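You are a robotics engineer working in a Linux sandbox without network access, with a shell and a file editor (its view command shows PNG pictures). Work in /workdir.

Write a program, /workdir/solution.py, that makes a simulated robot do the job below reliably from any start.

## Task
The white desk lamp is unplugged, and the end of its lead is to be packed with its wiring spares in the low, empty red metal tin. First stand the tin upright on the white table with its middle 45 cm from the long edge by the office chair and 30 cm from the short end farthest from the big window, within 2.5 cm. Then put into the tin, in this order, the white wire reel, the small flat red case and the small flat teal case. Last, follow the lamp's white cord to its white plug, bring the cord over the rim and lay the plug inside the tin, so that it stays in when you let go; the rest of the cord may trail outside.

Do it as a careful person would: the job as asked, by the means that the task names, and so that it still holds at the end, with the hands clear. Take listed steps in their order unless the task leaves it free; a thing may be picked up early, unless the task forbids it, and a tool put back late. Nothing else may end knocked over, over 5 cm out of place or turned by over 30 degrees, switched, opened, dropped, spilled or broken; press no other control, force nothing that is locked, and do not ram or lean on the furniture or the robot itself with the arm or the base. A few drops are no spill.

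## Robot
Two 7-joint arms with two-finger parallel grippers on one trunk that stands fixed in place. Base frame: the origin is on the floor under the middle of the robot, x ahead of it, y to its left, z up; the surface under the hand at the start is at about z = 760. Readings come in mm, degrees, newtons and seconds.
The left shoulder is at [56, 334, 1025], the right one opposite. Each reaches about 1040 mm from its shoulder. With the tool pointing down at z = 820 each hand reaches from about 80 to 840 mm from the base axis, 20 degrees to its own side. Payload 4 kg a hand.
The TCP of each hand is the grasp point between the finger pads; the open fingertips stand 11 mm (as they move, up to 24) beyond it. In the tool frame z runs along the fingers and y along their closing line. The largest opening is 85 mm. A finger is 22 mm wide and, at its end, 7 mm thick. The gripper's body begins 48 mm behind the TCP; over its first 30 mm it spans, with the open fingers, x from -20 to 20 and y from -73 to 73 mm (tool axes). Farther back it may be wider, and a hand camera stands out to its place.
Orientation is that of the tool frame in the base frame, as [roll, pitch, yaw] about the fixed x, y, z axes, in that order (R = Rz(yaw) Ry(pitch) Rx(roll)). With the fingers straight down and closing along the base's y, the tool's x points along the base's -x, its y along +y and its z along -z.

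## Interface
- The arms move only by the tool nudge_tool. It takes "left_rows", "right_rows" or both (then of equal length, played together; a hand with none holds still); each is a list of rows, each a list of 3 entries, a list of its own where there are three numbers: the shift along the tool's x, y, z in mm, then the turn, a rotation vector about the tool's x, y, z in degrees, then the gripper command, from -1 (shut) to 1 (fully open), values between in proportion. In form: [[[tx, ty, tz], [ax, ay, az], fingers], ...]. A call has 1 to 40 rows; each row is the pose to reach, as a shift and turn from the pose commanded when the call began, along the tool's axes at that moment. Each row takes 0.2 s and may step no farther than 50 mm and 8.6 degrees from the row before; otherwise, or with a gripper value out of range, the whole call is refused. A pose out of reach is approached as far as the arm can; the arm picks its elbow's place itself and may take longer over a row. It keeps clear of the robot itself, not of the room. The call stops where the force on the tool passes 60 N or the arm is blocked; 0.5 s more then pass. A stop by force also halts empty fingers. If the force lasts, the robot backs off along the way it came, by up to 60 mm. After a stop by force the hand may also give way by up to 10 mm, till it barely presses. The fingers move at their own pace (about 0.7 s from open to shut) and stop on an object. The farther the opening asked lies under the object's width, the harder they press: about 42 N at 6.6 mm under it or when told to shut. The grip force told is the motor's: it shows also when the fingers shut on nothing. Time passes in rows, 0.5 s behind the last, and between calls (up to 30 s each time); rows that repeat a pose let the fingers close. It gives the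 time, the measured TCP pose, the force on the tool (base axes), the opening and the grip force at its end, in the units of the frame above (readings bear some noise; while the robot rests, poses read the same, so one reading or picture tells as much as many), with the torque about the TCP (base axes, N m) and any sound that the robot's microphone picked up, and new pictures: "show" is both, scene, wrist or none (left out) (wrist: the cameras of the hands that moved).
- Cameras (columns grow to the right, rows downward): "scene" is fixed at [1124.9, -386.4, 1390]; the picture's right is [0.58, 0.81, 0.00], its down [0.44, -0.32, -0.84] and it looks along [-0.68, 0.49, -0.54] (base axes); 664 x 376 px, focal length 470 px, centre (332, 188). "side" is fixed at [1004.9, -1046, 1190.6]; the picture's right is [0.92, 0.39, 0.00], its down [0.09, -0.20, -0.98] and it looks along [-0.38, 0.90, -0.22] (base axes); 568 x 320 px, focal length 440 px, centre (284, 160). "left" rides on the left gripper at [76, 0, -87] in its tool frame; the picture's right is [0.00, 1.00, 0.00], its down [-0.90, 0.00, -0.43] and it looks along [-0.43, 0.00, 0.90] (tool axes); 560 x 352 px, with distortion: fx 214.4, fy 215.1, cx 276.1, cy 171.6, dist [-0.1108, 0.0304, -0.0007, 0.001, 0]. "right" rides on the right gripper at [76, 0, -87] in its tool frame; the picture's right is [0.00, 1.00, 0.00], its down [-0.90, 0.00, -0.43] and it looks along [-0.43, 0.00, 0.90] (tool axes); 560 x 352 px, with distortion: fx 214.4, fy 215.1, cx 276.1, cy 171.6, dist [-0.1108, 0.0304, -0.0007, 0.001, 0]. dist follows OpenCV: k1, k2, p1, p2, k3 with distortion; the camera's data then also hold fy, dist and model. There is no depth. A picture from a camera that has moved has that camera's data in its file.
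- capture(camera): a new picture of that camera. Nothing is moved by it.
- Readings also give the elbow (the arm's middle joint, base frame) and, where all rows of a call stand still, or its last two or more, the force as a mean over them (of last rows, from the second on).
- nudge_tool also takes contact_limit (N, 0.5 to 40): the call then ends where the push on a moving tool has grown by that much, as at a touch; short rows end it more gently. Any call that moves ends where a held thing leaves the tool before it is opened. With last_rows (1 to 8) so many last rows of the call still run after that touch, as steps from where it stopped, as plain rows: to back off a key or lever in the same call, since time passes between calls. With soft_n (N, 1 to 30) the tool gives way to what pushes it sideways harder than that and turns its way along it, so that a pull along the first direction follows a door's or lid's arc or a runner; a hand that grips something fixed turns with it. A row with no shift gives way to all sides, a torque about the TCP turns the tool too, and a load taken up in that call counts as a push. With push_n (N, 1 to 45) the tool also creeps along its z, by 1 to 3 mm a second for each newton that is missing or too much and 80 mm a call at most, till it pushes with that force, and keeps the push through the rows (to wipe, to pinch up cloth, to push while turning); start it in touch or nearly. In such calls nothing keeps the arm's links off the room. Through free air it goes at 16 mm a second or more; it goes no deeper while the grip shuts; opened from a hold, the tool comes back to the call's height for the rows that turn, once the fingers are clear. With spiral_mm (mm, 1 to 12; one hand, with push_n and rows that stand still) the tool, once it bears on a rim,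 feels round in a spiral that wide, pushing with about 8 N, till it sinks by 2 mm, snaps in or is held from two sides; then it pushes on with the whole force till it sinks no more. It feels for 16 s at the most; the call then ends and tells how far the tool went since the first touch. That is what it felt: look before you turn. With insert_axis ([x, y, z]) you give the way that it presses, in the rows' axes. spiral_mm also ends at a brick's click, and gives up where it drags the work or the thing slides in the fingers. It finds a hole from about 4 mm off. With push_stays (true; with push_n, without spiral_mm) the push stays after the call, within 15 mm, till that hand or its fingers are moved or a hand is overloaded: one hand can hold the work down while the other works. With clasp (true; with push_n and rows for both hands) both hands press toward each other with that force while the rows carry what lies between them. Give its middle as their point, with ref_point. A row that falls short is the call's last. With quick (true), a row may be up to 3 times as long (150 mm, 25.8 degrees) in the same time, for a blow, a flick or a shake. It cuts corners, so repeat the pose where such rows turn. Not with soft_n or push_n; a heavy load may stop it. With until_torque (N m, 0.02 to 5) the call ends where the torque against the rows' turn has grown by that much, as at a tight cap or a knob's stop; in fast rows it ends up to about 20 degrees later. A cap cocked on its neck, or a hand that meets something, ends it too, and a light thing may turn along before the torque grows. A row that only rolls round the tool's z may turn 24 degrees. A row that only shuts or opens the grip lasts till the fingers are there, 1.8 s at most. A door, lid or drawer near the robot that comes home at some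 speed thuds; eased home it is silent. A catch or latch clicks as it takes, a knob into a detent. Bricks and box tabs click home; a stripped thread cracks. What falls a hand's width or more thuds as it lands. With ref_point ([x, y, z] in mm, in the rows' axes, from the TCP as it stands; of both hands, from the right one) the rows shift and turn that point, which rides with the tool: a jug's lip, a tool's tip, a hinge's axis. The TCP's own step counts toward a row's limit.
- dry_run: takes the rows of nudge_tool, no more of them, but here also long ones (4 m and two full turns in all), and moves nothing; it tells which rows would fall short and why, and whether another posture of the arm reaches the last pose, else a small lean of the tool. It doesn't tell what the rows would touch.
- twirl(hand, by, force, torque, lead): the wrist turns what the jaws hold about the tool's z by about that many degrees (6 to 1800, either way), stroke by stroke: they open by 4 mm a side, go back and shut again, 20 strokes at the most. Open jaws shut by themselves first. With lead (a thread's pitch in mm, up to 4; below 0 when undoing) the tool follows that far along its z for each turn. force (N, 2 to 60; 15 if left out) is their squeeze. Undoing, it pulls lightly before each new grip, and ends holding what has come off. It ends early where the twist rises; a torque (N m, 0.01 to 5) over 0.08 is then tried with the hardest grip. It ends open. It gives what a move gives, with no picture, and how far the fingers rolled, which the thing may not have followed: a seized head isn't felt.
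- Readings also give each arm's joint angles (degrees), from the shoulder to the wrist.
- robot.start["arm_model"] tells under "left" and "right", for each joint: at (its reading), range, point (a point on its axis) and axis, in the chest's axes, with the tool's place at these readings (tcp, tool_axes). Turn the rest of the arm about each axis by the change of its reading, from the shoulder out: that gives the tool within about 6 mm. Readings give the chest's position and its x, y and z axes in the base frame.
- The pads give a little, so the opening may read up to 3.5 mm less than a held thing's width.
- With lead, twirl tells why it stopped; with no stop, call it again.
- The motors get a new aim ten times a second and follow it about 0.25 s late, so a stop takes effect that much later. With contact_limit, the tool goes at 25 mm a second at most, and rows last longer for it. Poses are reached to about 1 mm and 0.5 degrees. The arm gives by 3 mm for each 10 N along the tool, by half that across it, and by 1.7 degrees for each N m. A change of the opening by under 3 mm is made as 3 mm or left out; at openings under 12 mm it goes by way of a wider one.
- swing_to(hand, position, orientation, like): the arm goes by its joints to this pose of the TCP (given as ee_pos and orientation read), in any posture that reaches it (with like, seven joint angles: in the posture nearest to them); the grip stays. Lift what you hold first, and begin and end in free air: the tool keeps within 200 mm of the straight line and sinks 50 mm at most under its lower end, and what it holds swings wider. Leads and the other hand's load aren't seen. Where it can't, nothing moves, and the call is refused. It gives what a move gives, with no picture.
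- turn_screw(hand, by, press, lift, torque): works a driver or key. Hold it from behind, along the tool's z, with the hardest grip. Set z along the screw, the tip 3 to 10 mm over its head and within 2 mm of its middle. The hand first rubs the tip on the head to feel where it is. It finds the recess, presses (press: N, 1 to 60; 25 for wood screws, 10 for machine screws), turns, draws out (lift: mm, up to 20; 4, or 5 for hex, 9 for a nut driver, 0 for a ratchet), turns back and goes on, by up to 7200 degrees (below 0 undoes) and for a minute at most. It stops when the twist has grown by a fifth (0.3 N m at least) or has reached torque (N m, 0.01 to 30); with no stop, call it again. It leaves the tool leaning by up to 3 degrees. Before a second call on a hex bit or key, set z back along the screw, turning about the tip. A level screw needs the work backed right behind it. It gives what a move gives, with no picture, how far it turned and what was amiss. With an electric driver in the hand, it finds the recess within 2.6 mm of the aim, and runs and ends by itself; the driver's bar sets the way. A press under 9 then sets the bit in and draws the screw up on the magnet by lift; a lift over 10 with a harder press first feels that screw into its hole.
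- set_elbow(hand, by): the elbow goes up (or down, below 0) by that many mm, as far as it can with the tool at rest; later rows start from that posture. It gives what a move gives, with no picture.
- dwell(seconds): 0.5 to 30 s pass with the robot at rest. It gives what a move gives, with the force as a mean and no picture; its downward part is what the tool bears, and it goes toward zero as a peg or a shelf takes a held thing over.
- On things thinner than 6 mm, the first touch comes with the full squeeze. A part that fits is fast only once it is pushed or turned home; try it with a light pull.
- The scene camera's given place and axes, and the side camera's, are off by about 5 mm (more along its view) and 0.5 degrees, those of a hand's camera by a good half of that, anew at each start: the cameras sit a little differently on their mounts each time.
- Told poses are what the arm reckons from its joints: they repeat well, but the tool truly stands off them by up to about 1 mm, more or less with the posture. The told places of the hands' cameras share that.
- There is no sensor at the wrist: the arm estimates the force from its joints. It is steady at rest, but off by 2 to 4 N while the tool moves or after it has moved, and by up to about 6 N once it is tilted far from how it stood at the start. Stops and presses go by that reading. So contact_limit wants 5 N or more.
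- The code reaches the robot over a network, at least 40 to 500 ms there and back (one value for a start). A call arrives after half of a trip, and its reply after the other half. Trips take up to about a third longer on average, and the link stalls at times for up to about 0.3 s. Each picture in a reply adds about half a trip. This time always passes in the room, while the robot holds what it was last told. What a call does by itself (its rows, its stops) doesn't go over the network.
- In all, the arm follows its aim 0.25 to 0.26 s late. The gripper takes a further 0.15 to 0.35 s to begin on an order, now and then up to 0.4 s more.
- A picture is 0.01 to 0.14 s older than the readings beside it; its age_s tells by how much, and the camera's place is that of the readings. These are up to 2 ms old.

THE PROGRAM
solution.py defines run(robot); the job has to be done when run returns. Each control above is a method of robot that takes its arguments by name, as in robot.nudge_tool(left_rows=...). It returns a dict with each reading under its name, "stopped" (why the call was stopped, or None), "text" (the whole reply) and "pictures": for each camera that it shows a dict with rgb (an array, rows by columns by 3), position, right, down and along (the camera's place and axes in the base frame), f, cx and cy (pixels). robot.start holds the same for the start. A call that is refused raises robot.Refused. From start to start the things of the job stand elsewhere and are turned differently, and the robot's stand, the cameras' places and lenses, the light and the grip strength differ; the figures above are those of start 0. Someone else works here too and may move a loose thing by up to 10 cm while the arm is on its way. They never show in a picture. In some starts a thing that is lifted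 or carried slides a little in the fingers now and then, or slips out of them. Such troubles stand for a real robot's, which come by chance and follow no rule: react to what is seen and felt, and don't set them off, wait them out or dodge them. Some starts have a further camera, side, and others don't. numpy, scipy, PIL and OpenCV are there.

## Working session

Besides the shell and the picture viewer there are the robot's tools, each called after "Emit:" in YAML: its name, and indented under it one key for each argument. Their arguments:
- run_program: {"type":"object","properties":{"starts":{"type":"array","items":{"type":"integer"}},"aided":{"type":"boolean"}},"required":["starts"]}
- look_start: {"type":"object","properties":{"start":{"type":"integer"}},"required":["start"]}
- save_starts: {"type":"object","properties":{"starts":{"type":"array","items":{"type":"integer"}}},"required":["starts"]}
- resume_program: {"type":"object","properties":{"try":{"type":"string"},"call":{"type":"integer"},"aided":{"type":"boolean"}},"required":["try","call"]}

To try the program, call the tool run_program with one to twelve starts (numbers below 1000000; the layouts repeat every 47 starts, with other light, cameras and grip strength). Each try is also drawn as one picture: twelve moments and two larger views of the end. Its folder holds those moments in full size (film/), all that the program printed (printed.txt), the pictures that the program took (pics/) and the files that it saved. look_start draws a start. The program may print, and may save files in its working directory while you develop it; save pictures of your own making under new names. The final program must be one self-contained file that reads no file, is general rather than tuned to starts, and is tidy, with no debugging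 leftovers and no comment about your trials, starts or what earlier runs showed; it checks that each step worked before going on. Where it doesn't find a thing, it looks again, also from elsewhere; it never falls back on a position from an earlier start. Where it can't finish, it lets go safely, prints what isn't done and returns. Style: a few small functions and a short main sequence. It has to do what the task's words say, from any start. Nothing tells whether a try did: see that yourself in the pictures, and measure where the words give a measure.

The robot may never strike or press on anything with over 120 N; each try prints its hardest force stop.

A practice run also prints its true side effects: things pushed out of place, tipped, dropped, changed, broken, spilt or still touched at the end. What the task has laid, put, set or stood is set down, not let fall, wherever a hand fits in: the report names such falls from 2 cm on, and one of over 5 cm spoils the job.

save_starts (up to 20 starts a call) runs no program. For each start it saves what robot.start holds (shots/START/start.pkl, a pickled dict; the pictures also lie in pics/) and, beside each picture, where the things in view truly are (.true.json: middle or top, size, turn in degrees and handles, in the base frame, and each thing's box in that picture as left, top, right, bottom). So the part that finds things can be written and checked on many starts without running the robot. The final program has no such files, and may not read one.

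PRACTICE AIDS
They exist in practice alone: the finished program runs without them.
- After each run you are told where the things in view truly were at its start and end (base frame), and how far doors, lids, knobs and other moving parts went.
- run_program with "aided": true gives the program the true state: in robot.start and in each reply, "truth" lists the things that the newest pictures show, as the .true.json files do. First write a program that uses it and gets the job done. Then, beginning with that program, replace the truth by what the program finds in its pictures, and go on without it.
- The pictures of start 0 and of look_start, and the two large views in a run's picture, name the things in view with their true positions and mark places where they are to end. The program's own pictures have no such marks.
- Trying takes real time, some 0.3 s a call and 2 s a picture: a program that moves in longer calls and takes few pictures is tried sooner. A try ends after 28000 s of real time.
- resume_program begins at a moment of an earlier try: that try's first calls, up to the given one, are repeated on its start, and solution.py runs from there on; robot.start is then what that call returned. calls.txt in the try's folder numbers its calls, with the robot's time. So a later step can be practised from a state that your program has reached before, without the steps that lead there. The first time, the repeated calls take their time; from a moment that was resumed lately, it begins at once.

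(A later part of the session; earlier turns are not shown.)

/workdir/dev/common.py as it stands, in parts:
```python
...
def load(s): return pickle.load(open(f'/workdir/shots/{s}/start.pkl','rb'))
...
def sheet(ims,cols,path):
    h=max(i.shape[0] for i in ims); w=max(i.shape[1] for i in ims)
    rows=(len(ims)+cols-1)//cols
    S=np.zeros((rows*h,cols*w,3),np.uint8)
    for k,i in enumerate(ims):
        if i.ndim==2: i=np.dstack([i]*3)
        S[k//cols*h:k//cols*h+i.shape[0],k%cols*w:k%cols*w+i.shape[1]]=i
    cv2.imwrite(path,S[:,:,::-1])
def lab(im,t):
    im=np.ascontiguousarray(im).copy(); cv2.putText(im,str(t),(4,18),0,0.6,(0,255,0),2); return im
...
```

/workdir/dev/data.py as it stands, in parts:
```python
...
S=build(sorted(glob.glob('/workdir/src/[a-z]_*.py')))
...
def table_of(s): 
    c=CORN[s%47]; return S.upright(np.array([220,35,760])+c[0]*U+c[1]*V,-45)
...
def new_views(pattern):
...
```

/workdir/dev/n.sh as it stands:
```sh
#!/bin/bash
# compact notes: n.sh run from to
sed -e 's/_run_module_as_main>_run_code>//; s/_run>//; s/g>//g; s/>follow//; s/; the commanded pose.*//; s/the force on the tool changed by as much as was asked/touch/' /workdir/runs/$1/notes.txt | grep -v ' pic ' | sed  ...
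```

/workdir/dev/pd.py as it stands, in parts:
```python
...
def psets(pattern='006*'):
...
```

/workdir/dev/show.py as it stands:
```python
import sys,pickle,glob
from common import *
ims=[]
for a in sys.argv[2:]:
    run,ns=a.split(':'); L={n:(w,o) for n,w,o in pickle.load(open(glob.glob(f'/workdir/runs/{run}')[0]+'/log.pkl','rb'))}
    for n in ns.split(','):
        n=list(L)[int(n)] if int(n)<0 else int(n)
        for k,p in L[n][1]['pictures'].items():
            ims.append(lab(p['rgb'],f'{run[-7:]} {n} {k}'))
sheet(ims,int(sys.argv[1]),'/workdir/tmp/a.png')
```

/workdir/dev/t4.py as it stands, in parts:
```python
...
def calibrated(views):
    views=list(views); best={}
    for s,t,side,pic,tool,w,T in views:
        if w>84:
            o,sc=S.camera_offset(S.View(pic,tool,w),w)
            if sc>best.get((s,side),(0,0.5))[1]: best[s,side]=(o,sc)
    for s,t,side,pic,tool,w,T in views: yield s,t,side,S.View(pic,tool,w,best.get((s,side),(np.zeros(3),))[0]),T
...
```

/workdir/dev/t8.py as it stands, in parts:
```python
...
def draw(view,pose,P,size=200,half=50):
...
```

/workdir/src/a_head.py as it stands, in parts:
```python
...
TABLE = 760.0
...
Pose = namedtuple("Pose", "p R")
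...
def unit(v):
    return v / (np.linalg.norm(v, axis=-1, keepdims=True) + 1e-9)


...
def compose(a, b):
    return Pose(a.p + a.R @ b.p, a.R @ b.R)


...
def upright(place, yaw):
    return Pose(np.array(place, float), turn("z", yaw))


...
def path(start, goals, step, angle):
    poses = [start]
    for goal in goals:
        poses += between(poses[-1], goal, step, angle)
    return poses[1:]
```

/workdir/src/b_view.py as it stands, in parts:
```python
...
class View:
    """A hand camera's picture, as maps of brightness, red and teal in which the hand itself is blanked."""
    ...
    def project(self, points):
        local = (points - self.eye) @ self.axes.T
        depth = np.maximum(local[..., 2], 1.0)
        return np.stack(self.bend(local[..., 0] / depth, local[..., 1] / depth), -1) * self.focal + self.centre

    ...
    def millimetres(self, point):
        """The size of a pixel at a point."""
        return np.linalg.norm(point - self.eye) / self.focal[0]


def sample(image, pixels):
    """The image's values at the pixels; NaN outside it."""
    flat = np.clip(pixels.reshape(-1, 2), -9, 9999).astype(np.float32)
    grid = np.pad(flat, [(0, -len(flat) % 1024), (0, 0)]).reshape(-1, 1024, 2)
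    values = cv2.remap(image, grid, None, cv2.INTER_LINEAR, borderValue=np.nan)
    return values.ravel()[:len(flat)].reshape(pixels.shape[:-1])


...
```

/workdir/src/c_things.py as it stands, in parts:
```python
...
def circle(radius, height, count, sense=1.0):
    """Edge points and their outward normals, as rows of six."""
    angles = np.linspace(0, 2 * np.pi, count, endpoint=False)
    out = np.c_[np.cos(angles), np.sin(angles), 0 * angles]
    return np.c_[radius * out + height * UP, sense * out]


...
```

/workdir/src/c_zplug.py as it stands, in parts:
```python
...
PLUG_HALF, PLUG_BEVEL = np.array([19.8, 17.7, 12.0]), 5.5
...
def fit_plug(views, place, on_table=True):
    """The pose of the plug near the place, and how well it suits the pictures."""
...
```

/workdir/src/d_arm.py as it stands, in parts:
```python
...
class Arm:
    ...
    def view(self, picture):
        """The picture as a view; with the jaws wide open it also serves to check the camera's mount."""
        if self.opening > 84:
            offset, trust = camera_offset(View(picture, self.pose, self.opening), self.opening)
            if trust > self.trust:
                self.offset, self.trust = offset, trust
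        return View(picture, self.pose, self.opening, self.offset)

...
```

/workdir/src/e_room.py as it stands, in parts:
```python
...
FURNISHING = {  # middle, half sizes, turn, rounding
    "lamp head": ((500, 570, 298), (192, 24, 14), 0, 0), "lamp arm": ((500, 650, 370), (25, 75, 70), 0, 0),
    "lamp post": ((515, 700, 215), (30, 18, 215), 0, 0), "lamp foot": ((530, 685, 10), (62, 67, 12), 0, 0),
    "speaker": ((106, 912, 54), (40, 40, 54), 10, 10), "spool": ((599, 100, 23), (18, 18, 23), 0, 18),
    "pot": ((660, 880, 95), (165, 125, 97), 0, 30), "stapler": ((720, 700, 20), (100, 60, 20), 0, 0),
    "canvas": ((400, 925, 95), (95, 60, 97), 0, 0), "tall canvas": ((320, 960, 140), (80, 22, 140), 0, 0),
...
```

View /workdir/tmp/a.png

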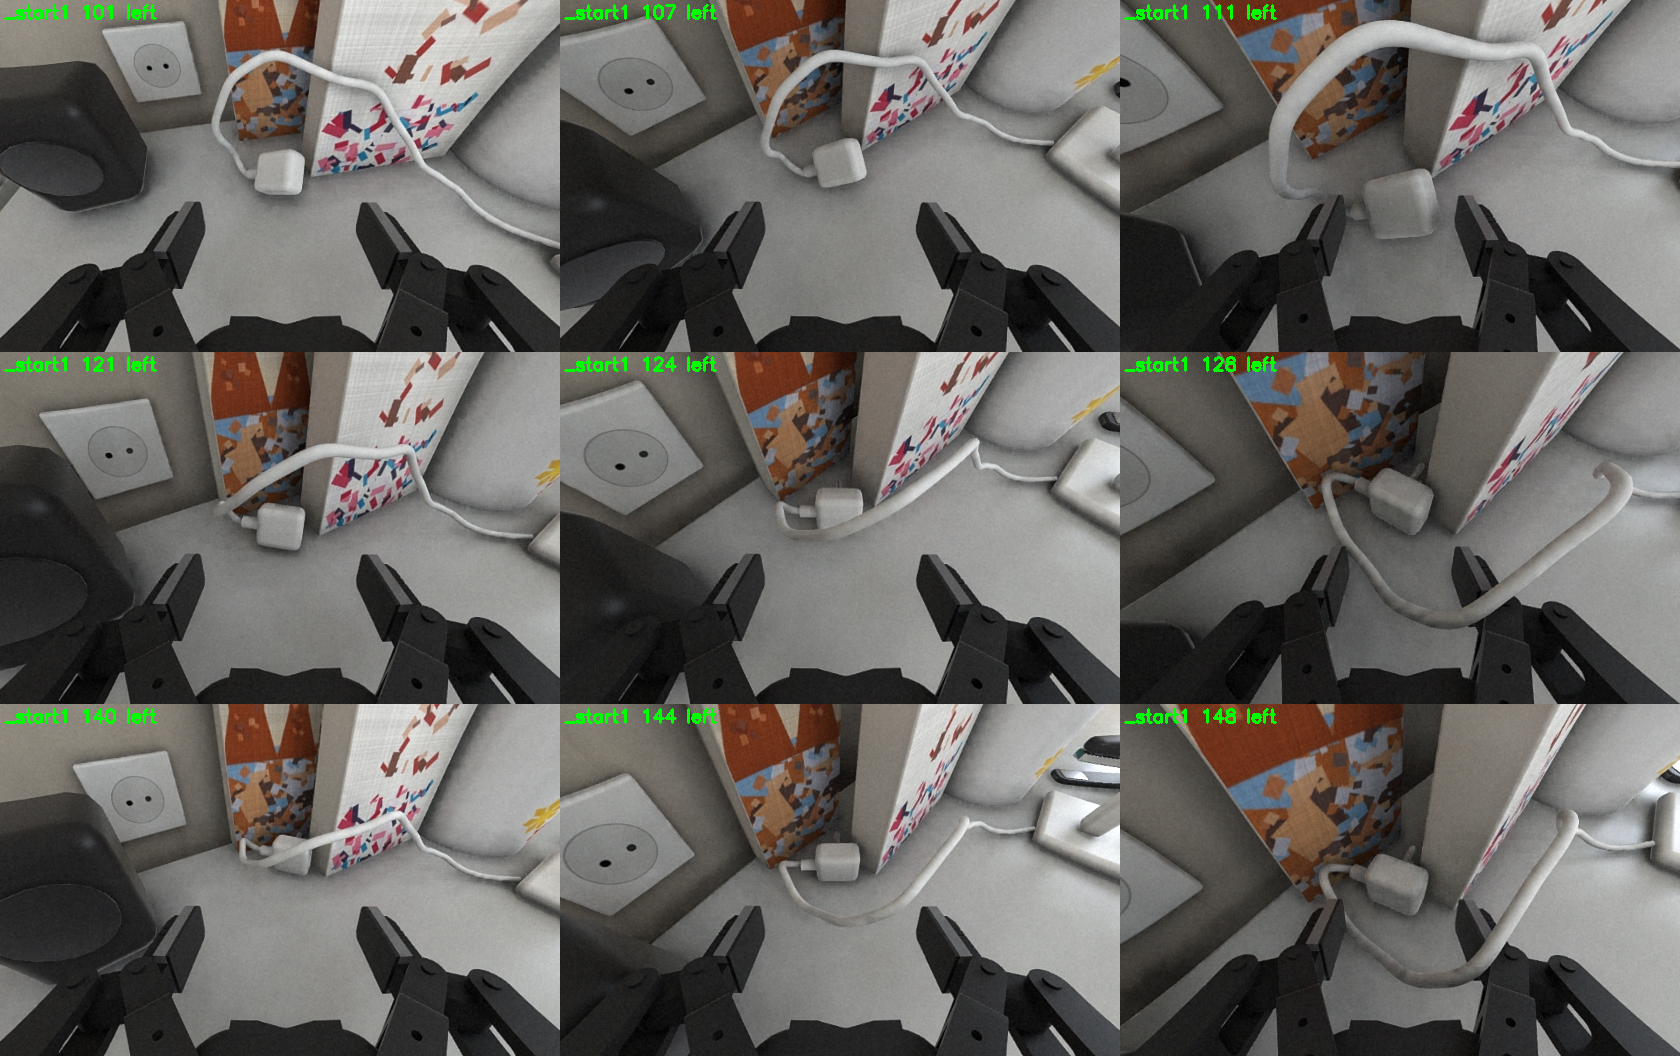

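```bash
cd /workdir/dev; cat t8.py | head -30; cat > t23.py <<'E'
from pd import *
from itertools import product
ims=[]
for run in sys.argv[1:]:
  k=0
  for s,(n,who),side,v,T in calibrated(new_views(run)):
    if 'plug' not in T or not('inspect_plug' in who or 'fetch_plug>take' in who): continue
    tb=table_of(s); pp=(np.array(T['plug']['centre'])-tb.p)@tb.R
    if pp[1]<800: continue
    k+=1
    if k not in (1,2,4,5): continue
    im=np.clip(v.picture['rgb'].astype(float)*1.7,0,255).astype(np.uint8); im=cv2.resize(im,None,fx=1,fy=1)
    for name in ('speaker','canvas'):
        m,h,yaw,r=S.FURNISHING[name]; P=S.compose(tb,S.upright(m,yaw)); cs=np.array(list(product((-1,1),repeat=3)))
        for a in cs:
            for b in cs:
                if np.abs(a-b).sum()==2 and (a<=b).all():
                    L=P.p+np.linspace(a*h,b*h,40)@P.R.T; ok=(L-v.eye)@v.axes[2]>30
                    for q in v.project(L)[ok]:
                        if abs(q).max()<2000: cv2.circle(im,tuple(int(x) for x in q),1,(0,255,0),-1)
    ims.append(lab(im,f'{s} {n}'))
sheet(ims,4,'../tmp/a.png')
E
python t23.py 008_start2 008_start4 008_start8; python - <<'E'
import json,glob
print([t['name'] for t in json.load(open(glob.glob('/workdir/shots/2/*/*scene*.true.json')[0] if glob.glob('/workdir/shots/2/*/*scene*.true.json') else glob.glob('/workdir/shots/2/*scene*.true.json')[0]))])
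E
```

```text
from data import *
from t4 import calibrated
from collections import defaultdict
from common import crop
np.set_printoptions(precision=1,suppress=True,linewidth=200)
def draw(view,pose,P,size=200,half=50):
    q=view.project(P); k=size/(2*half/view.millimetres(P)); M=np.array([[k,0,size/2-k*q[0]],[0,k,size/2-k*q[1]]])
    im=cv2.warpAffine(view.picture['rgb'],M,(size,size),flags=cv2.INTER_CUBIC)
    g=im.astype(float); lo,hi=np.percentile(g,[3,99.7]); lo=max(lo,hi-150); im=np.clip((g-lo)/(hi-lo)*255,0,255).astype(np.uint8)
    if pose is None: return im
    f=lambda X:tuple((M@np.r_[view.project(X),1]).astype(int).tolist()); C,R=pose
    mid,al,n,w=S.box_outline(C[None],R[None],view.eye)
    for m,a in zip(mid[0],al[0]): cv2.line(im,f(m-a),f(m+a),(0,255,0),1,cv2.LINE_AA)
    cv2.line(im,f(C+R[:,0]*20+2.5*R[:,2]),f(C+R[:,0]*33+2.5*R[:,2]),(255,0,0),2)
    for y in(-9.5,9.5): cv2.line(im,f(C+R@[0,y,-12]),f(C+R@[0,y,-31]),(0,0,255),1)
    return im
def err(pose,T):
    C,R=pose; ty=S.heading_of(R[:,1])  # truth x axis
    return np.r_[C-9.5*R[:,2]-T['centre'],S.wrap(ty-T['yaw']),np.degrees(np.arccos(R[2,2])),T['tilt']]
def sets():
    G=defaultdict(dict);TT={}
    for s,t,side,v,T in calibrated(old_views(('f0','f1','p0','p1','p2','p3'))): G[s][t]=v; TT[s]=T['plug']
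    return G,TT
if __name__=='__main__':
    G,TT=sets(); ims=[]; rng=np.random.default_rng(0)
    for s in sorted(G):
        views=[G[s][t] for t in('p0','p2','p3')]; P=np.array(TT[s]['centre'])+[0,0,7]
        t0=time.time(); pose,sc,(C,R,scs)=S.fit_plug(views,P+rng.normal(size=3)*4)
        other=max([x for x,r in zip(scs,R) if r[:,0]@R[0][:,0]<.8]+[0])
        print(s,err(pose,TT[s]),'pitch',round(np.degrees(np.arcsin(pose.R[2,0]))),'roll',round(np.degrees(np.arcsin(pose.R[2,1]))),'foot',S.plug_foot(C[:1],R[:1]),round(sc,2),round(sc-other,2),round(time.time()-t0,1))Traceback (most recent call last):
  File "<stdin>", line 2, in <module>
TypeError: string indices must be integers, not 'str'
```

View /workdir/tmp/a.png

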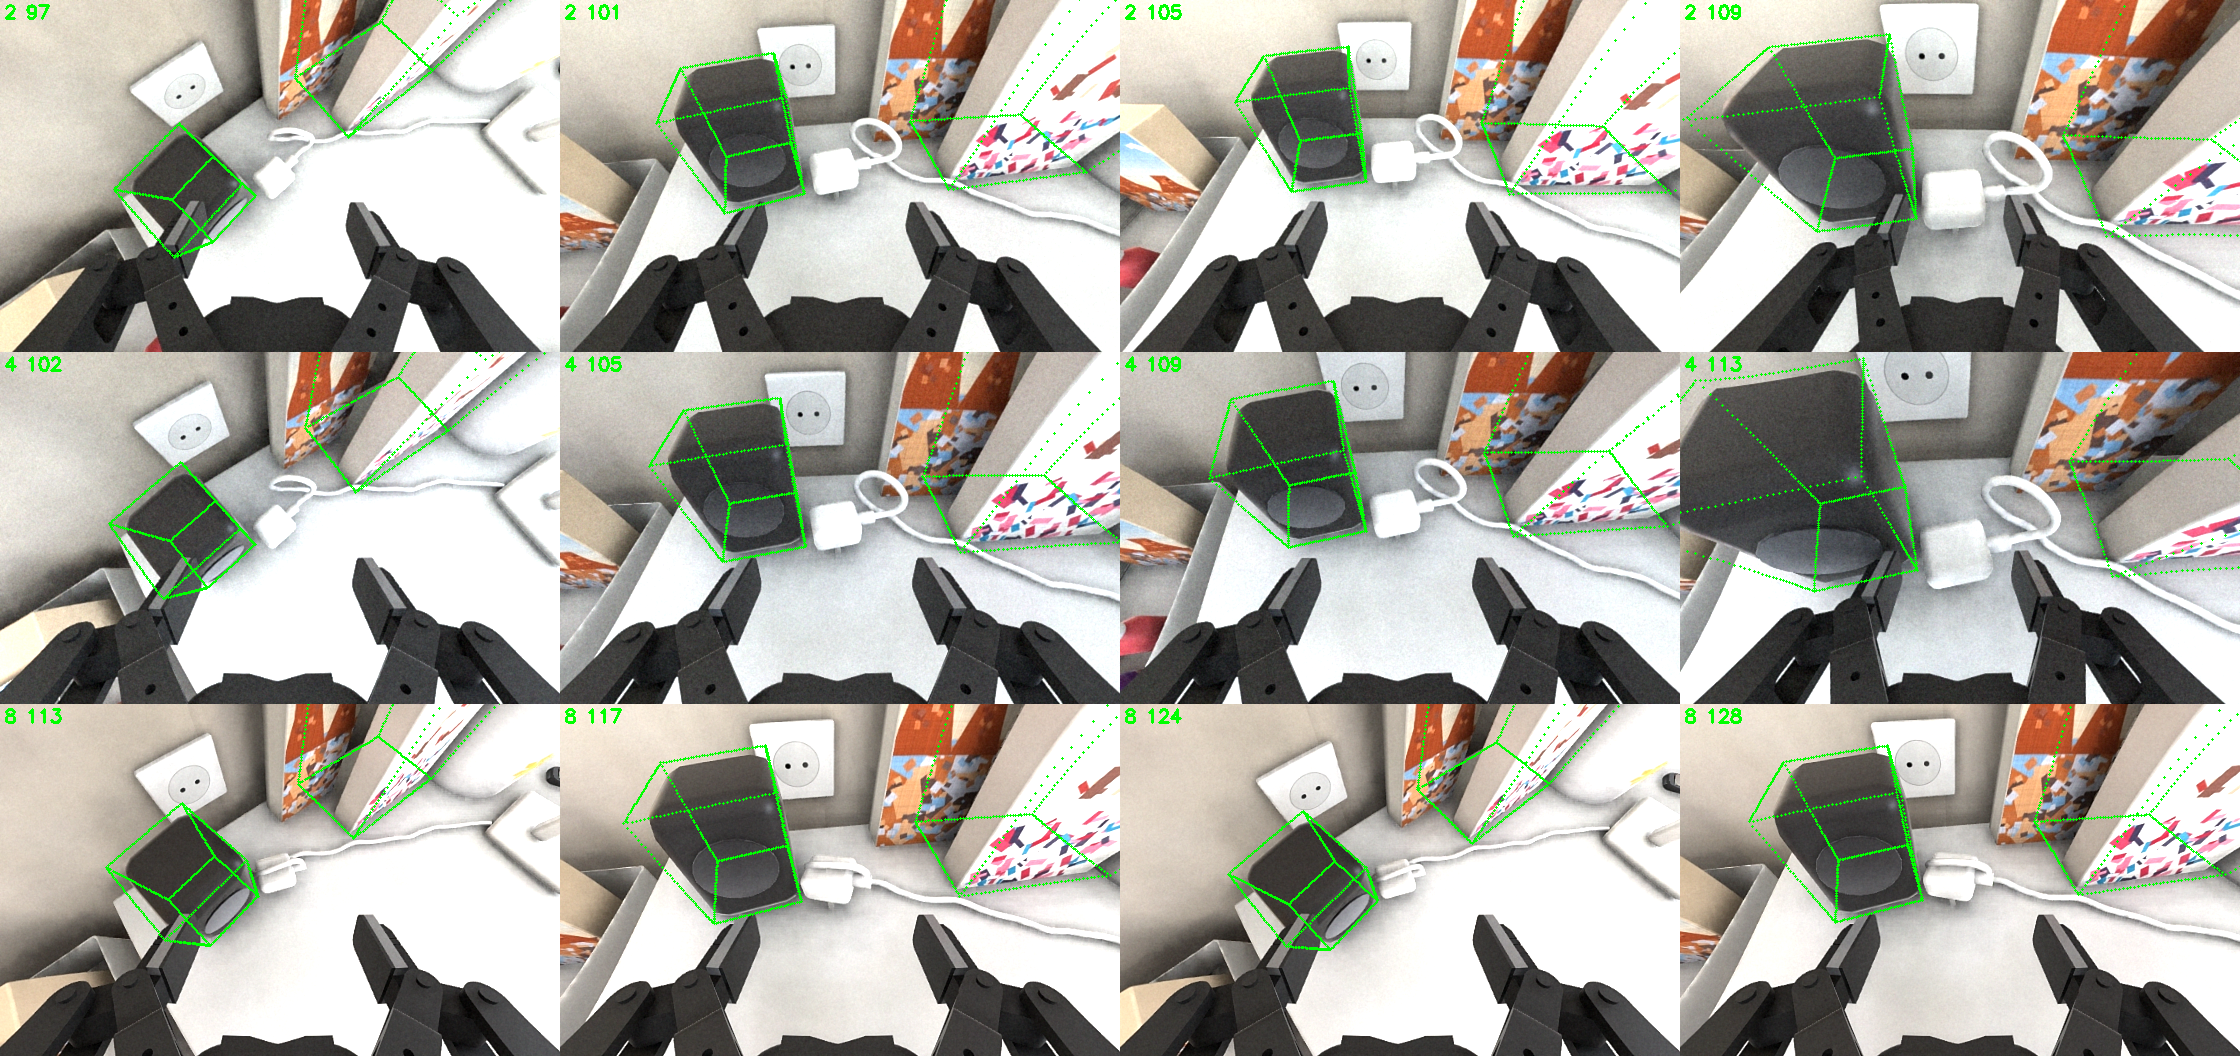

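```bash
cd /workdir; grep ' pic ' runs/008_start8/notes.txt | tail -22 | sed -e 's/_run_module_as_main>_run_code>//' | awk '{print $1, substr($4,length($4)-30)}' | tr '\n' ';'; echo; grep ' pic ' runs/007_start3/notes.txt | tail -16 | sed -e 's/_run_module_as_main>_run_code>//' | awk '{print $1, substr($4,length($4)-30)}' | tr '\n' ';'; cd dev; python show.py 4 008_start8:-18,-17,-15,-13,-11,-10,-9,-7,-6,-5,-4,-1 007_start3:-10,-9,-8,-7,-6,-4,-3,-1
```

```text
128 _plug>inspect_plug>look_at>look;131 _plug>inspect_plug>look_at>look;135 _plug>inspect_plug>look_at>look;139 _plug>inspect_plug>look_at>look;142 _plug>inspect_plug>look_at>look;146 lay_plug>g>fetch_plug>take>look;150 lay_plug>g>fetch_plug>take>look;160 _plug>inspect_plug>look_at>look;163 _plug>inspect_plug>look_at>look;165 _plug>inspect_plug>look_at>look;167 work>g>lay_plug>take>look;171 work>g>lay_plug>take>look;176 _plug>inspect_plug>look_at>look;179 _plug>inspect_plug>look_at>look;184 _plug>inspect_plug>look_at>look;188 work>g>lay_plug>take>look;192 work>g>lay_plug>take>look;198 work>g>lay_plug>look;201 work>g>lay_plug>look;206 in_tin>g>check_tin>look_at>look;209 y_plug>plug_in_tin>look_at>look;212 y_plug>plug_in_tin>look_at>look;
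82 _plug>inspect_plug>look_at>look;84 lay_plug>g>fetch_plug>take>look;88 lay_plug>g>fetch_plug>take>look;96 _plug>inspect_plug>look_at>look;98 _plug>inspect_plug>look_at>look;100 _plug>inspect_plug>look_at>look;102 work>g>lay_plug>take>look;106 work>g>lay_plug>take>look;110 work>g>lay_plug>look;113 work>g>lay_plug>look;118 y_plug>g>check_tin>look_at>look;120 work>g>lay_plug>look_at>look;122 work>g>lay_plug>look_at>look;124 work>g>stand_tin>take>look;128 work>g>stand_tin>take>look;136 nd_tin>g>check_tin>look_at>look;
```

View /workdir/tmp/a.png

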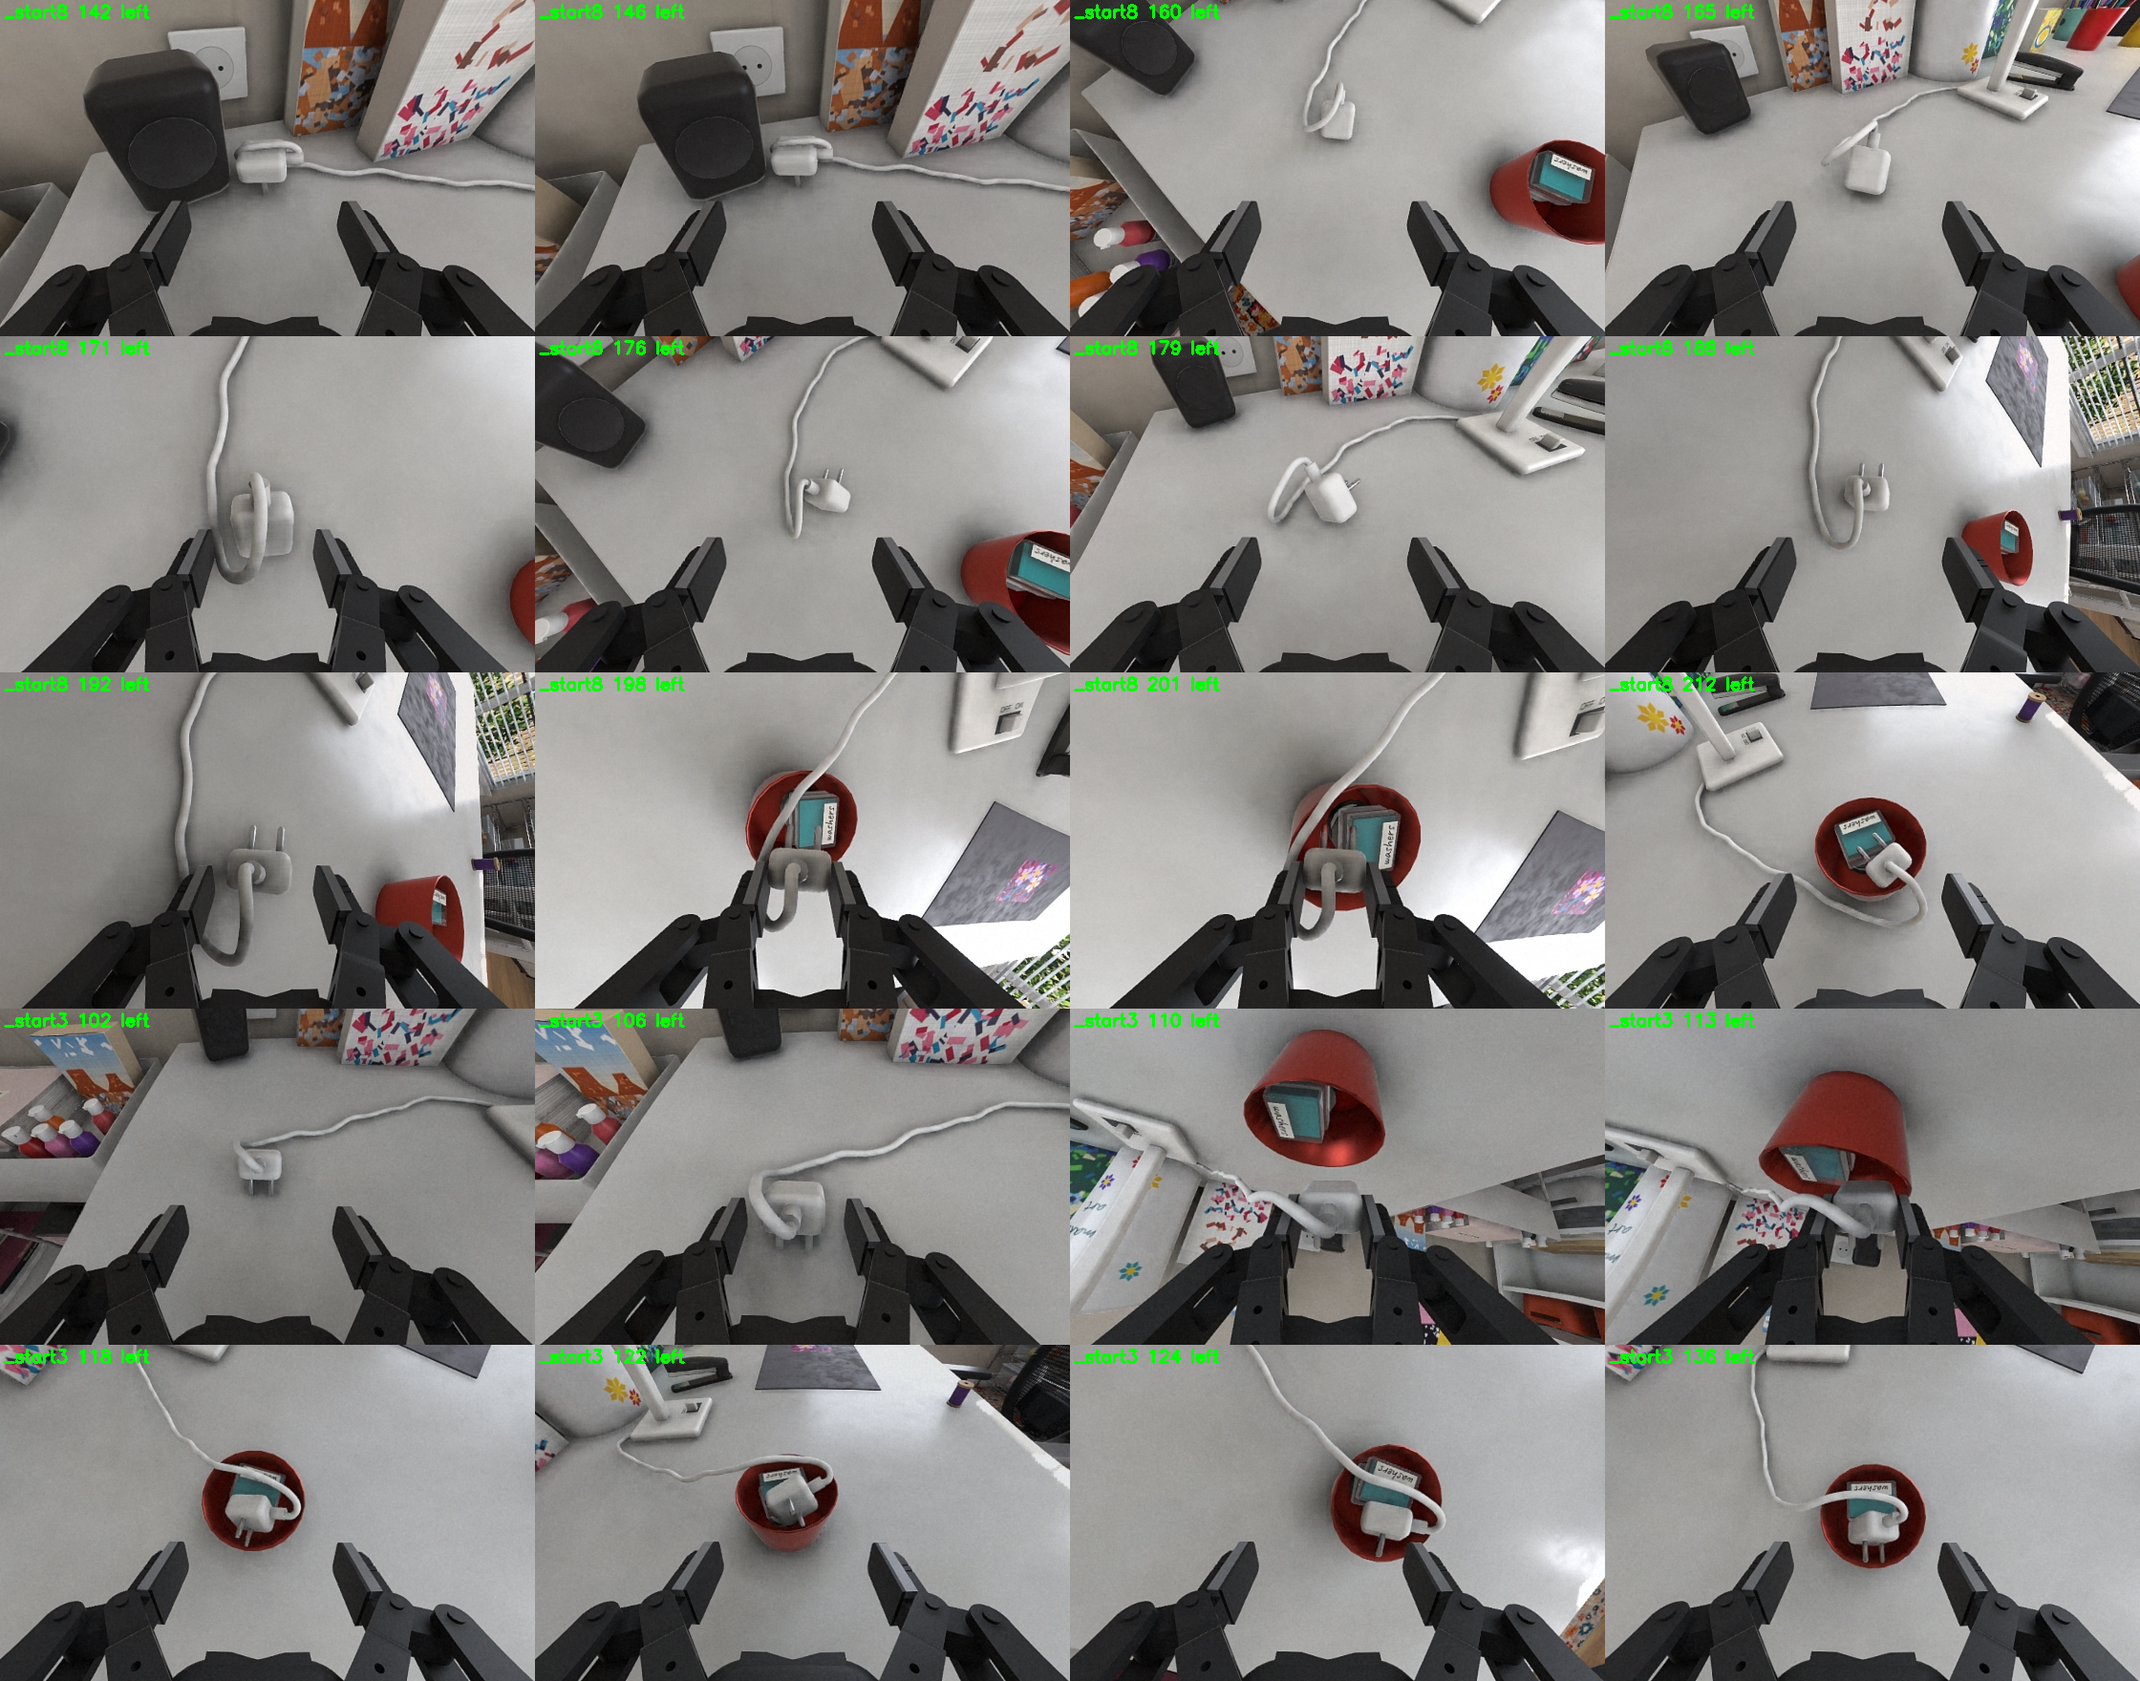

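```bash
cd /workdir; dev/n.sh 008_start8 | awk '/^berth yaw 108/{f=1} f' | grep -v 'look_at' | sed -e 's/work>//' | cut -c1-190 | head -24; dev/n.sh 007_start3 | awk '/^berth yaw/{f=1} f' | grep -v 'look_at' | sed -e 's/work>//' | cut -c1-190 | head -16; cat shots/2/pics/*scene*.true.json 2>/dev/null | head -c 1500; ls shots/2
```

```text
berth yaw 108.2 dip 47.4 lean -16.0 strain 24.5
185 lay_plutake>travel>move l t 323.4 [837.7, 267.1, 899.2] [179.7, -73.3, -4.6] F [1.6, 3.8, -2.1] w 85.1 0.0 [10, 55, 9, 99, 3, -47, -9] 1268  
186 lay_plutake>travel>move l t 326.2 [872.6, 312.1, 851.2] [143.6, -30.3, 7.7] F [0.9, 2.4, -0.9] w 85.1 0.0 [-29, 80, -68, 43, 32, 49, 7] 1101  
187 lay_plutake>travel>raise_elbow l t 329.5 [872.3, 312.2, 851.1] [143.7, -30.3, 7.7] F [0.9, 3.6, -1.0] w 85.1 0.0 [-18, 69, -17, 45, -33, 49, 35] 1180  
confirm_plug 1.8 [1.1 1.6 0. ]
189 lay_plutake>grip l t 331.4 [872.5, 312.6, 851.1] [143.7, -30.4, 7.7] F [0.6, 3.9, -1.0] w 60.5 0.1 [-18, 69, -17, 45, -33, 49, 35] 1180  
190 lay_plutake>move l t 333.1 [883.6, 299.8, 833.8] [143.3, -30.0, 7.9] F [0.1, 1.9, -1.8] w 60.5 0.0 [-16, 72, -16, 41, -32, 49, 34] 1159  
191 lay_plutake>feel l t 336.3 [904.3, 276.9, 806.6] [143.4, -30.0, 7.9] F [0.0, 2.2, -0.9] w 60.5 0.0 [-13, 77, -15, 33, -32, 50, 31] 1121  
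confirm_plug 1.6 [1.5 3.4 0. ]
193 lay_plutake>grip l t 338.6 [903.4, 277.5, 805.8] [144.0, -30.2, 7.4] F [0.5, 2.2, -1.9] w 37.6 41.8 [-13, 77, -15, 33, -32, 50, 32] 1122  
194 lay_plutake>move l t 340.1 [903.9, 277.3, 836.0] [144.0, -30.2, 7.4] F [-0.8, 1.7, -0.9] w 37.6 41.9 [-13, 74, -15, 33, -31, 52, 29] 1139  
195 lay_plutravel>move l t 341.4 [903.2, 277.1, 899.1] [143.9, -30.1, 7.4] F [0.9, 0.4, -1.4] w 37.6 42.3 [-12, 70, -14, 30, -30, 57, 24] 1167  
196 lay_plutravel>move l t 345.0 [792.5, 80.0, 901.0] [164.2, 0.1, 62.9] F [2.5, 3.1, -2.2] w 37.6 42.0 [22, 64, 21, 30, -23, 73, -74] 1210  
197 lay_plutravel>move l t 345.8 [790.8, 78.7, 894.1] [163.6, 0.3, 62.9] F [2.2, 1.3, -0.5] w 37.6 42.5 [23, 63, 20, 33, -23, 70, -74] 1215  
   fit tin 1 93 [817.2  71.9] err [0.2 2.9] -0.0
199 lay_plumove l t 347.1 [790.0, 83.5, 884.3] [164.2, 0.1, 62.9] F [1.2, 0.9, -1.5] w 37.6 42.4 [23, 63, 20, 34, -23, 70, -73] 1213  
200 lay_plufeel l t 349.6 [790.4, 82.3, 855.5] [164.0, -0.4, 62.8] F [-0.2, 0.8, 2.1] w 37.6 43.2 [23, 64, 20, 37, -23, 65, -72] 1207 stopped in row 9 (left hand): touch
short 24.4
202 lay_plumove l t 351.4 [790.1, 81.6, 857.5] [164.1, -0.4, 62.8] F [-0.3, 1.8, 0.4] w 37.6 42.0 [23, 64, 20, 37, -23, 65, -73] 1207  
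203 lay_plulet_go>grip l t 352.9 [790.1, 82.1, 857.1] [164.0, -0.4, 62.8] F [0.3, 2.0, 0.1] w 49.9 0.1 [23, 64, 20, 37, -23, 65, -73] 1207  
204 lay_plulet_go>move l t 355.0 [775.7, 89.4, 910.3] [164.0, -0.4, 62.9] F [0.7, 1.7, 1.0] w 49.9 0.0 [24, 59, 20, 39, -22, 69, -73] 1241  
>> check_tin
   fit tin 1 117 [818.  69.] err [ 2. -0.] -0.0
   in tin: reel [14, 1, 14] t0 red case [15, 0, 31] t0 teal case [17, 1, 45] t0 plug [-16, -4, 53] t102 tin-goal [ 0.7 -1.7] tilt 0
berth yaw -96.7 dip 39.5 lean 8.0 strain 26.9
101 lay_plutake>travel>move l t 207.9 [789.1, 275.7, 826.0] [-175.1, -60.1, 41.4] F [2.7, -1.5, -2.9] w 84.8 0.1 [51, 78, 61, 72, 2, 31, -82]  
confirm_plug 2.0 [0.1 0.1 0. ]
103 lay_plutake>grip l t 210.2 [788.9, 275.8, 826.0] [-175.1, -60.1, 41.4] F [2.9, -1.4, -2.8] w 60.0 0.1 [51, 78, 61, 72, 2, 31, -82]  
104 lay_plutake>move l t 211.4 [802.6, 291.0, 814.7] [-175.5, -59.7, 41.9] F [-0.7, 1.0, -3.0] w 60.0 0.1 [48, 79, 60, 70, 2, 30, -82]  
105 lay_plutake>feel l t 214.1 [828.2, 317.3, 793.6] [-175.0, -60.1, 41.4] F [0.6, -0.5, -2.0] w 60.0 0.1 [44, 82, 60, 65, 1, 30, -82]  
confirm_plug 1.7 [-0.2 -1.7  0. ]
107 lay_plutake>grip l t 216.5 [828.0, 317.2, 794.0] [-175.0, -60.1, 41.5] F [0.5, -0.4, -1.9] w 36.8 38.2 [44, 82, 60, 65, 1, 29, -82]  
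108 lay_plutake>move l t 218.2 [827.7, 317.5, 824.7] [-175.1, -60.1, 41.5] F [4.1, -1.6, -6.5] w 36.8 37.7 [44, 79, 60, 66, 2, 30, -80]  
109 lay_plutravel>move l t 224.2 [763.1, 108.6, 886.8] [-169.4, 39.8, -108.1] F [2.6, 1.6, -3.7] w 36.8 37.8 [35, 70, 9, 30, 33, 81, 74]  
   fit tin 1 90 [787.5 106.5] err [-1.5 -4.5] -0.0
111 lay_plumove l t 225.9 [759.8, 105.2, 880.4] [-169.7, 39.4, -108.7] F [2.9, 1.9, -5.1] w 36.8 38.1 [36, 70, 9, 31, 33, 80, 74]  
112 lay_plufeel l t 228.4 [759.1, 104.7, 850.4] [-169.5, 39.4, -108.5] F [2.6, 0.7, 0.3] w 36.8 37.7 [36, 71, 9, 33, 33, 77, 71] stopped in row 8 (left hand): touch
short 24.6
114 lay_plumove l t 230.0 [758.3, 105.1, 850.5] [-169.6, 39.4, -108.6] F [2.9, 0.6, -1.8] w 36.8 37.9 [36, 71, 9, 34, 33, 77, 71]  
115 lay_plulet_go>grip l t 231.7 [759.0, 104.6, 851.6] [-169.5, 39.4, -108.5] F [1.5, -0.4, -1.0] w 49.6 0.3 [36, 71, 9, 33, 33, 77, 72]  
{"time_s": 0.0, "things": [{"name": "scrap tin", "centre": [583.0, 146.0, 790.0], "size": [100.0, 98.0, 60.0], "yaw": 31.0, "tilt": 0, "foot_top_z": [760.0, 820.0], "box": [295, 190, 339, 237]}, {"name": "art table top", "top": [1082.0, -474.0, 760.0], "size": [1760.0, 540.0], "yaw": -45.0}, {"name": "wire reel", "centre": [469.0, 66.0, 770.0], "size": [48.0, 48.0, 20.0], "yaw": -166.0, "tilt": 0, "foot_top_z": [760.0, 780.0], "box": [262, 182, 282, 203]}, {"name": "clip case", "centre": [375.0, -50.0, 767.0], "size": [50.0, 38.0, 14.0], "yaw": -121.0, "tilt": 0, "foot_top_z": [760.0, 774.0], "box": [206, 169, 230, 186]}, {"name": "washer case", "centre": [674.0, -226.0, 767.0], "size": [50.0, 38.0, 14.0], "yaw": -140.0, "tilt": 0, "foot_top_z": [760.0, 774.0], "box": [146, 292, 176, 317]}, {"name": "desk lamp plug", "centre": [970.0, 456.0, 781.0], "size": [36.0, 40.0, 43.0], "yaw":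 50.0, "tilt": 2, "foot_top_z": [759.0, 804.0], "box": [519, 314, 542, 343]}]}pics
start.pkl
```

```bash
cd /workdir/dev; cat t19.py | head -30; cat >> ../src/c_zplug.py <<'E'


def cord_marks(view, points, along):
    """How clearly a cord that runs this way through the points shows, as a line brighter than its sides."""
    across = unit(np.cross(along, points - view.eye))
    middle, *sides = (sample(view.maps["grey"], view.project(points + by * across)) for by in (0, -3.2, 3.2, -4.6, 4.6))
    ridge = middle - np.maximum(np.fmin(sides[0], sides[2]), np.fmin(sides[1], sides[3]))
    return np.nan_to_num(np.sign(ridge) * np.log1p(np.minimum(np.abs(ridge), 0.15) / 0.03), nan=0.3)


def trace_cord(views, plug, length=170, step=4.0):
    """Points along the cord from the plug's sleeve on: the smooth line that shows best in all the views."""
    random = np.random.default_rng(0)
    lines = (plug.p + plug.R @ [35, 0, 2.5] + 1.5 * random.normal(size=(400, 3)))[:, None]
    along, scores = np.tile(plug.R[:, 0], (400, 1)), np.zeros(400)
    for _ in range(int(length / step)):
        parent = np.repeat(np.arange(len(lines)), 16)
        bends = 0.22 * random.normal(size=(len(parent), 3))
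        along = unit(along[parent] + bends)
        points = lines[parent, -1] + step * along
        marks = np.array([cord_marks(view, points, along) for view in views])
        solid = (points[:, 2] < TABLE) | (np.abs((points - plug.p) @ plug.R) < PLUG_HALF + 1).all(1)
        again = (np.linalg.norm(lines[parent, :-4] - points[:, None], axis=-1) < 5).any(1)
        scores = scores[parent] + marks.mean(0) + 0.5 * marks.min(0) - 3 * (bends ** 2).sum(1) - 9 * (solid | again)
        order = np.argsort(-scores)
        best = order[np.sort(np.unique(np.round(np.c_[points / 2, along * 3][order]), axis=0, return_index=True)[1])[:400]]
        lines, along, scores = np.concatenate([lines[parent[best]], points[best, None]], 1), along[best], scores[best]
    return lines[0]
E
cat > t24.py <<'E'
from pd import *
import os
if not os.path.exists('close.pkl') or 'redo' in sys.argv:
    far,close=psets('00[678]*'); out=[]
    for s,n,views,T in close:
        pose,sc=S.fit_plug(views,np.array(T['plug']['centre'])+[0,0,8])
        out.append((s,n,[(v.picture,tuple(v.tool),85,(v.eye-np.array(v.picture['position']))@v.tool.R) for v in views],tuple(pose),T))
    pickle.dump(out,open('close.pkl','wb'))
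D=pickle.load(open('close.pkl','rb')); print(len(D))
a,b=int(sys.argv[1]),int(sys.argv[2]); ims=[]
for s,n,vs,pose,T in D[a:b]:
    views=[S.View(p,S.Pose(*t),w,o) for p,t,w,o in vs]; pose=S.Pose(*pose); t0=time.time()
    L=S.trace_cord(views,pose); dt=time.time()-t0
    for v in views:
        size=220;half=95; im=draw(v,None,pose.p+[0,0,15],size,half); q=v.project(pose.p+[0,0,15]); k=size/(2*half/v.millimetres(pose.p+[0,0,15]))
        for i,x in enumerate((v.project(L)-q)*k+size/2): cv2.circle(im,(int(x[0]),int(x[1])),1,(255,int(i*5),0),-1)
        ims.append(lab(im,f'{s} {n}'))
print(dt); sheet(ims,9,'../tmp/a.png')
E
time python t24.py 0 21
```

```text
from pd import *
from multiprocessing import Pool
S.note=lambda *a:None
if not os.path.exists('/workdir/tmp/sets.pkl') or 'new' in sys.argv:
    far,close=psets('0[0-9][0-9]_*' if 0 else '00[6-9]*')
    pk=lambda L:[(s,n,[(v.picture,tuple(v.tool),v.eye,v.hidden) for v in V],T) for s,n,V,T in L]
    pickle.dump((pk(far),pk(close)),open('/workdir/tmp/sets.pkl','wb'))
def unpk(L):
    out=[]
    for s,n,V,T in L:
        W=[]
        for pic,tool,eye,hid in V:
            v=S.View(pic,S.Pose(*tool),85); v.eye=eye; v.hide(hid); W.append(v)
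        out.append((s,n,W,T))
    return out
far,close=map(unpk,pickle.load(open('/workdir/tmp/sets.pkl','rb')))
def job(k):
    s,n,V,T=close[k]
    c=np.array(T['plug']['centre'])
    pose,sc=S.fit_plug(V,c+[4,-4,8])
    print(s,n,err(pose,T['plug']),'pitch',round(np.degrees(np.arcsin(pose.R[2,0]))),'up',round(pose.R[2,2],1),round(sc,2))
    return [lab(draw(v,pose,c+[0,0,7],160),f'{s}/{n}') for v in V]
if __name__=='__main__':
    sheet(sum([job(k) for k in range(len(close))],[]),12,'../tmp/a.png')
43
0.6032500267028809
real	1m43.811s
user	1m41.877s
sys	0m2.414s
```

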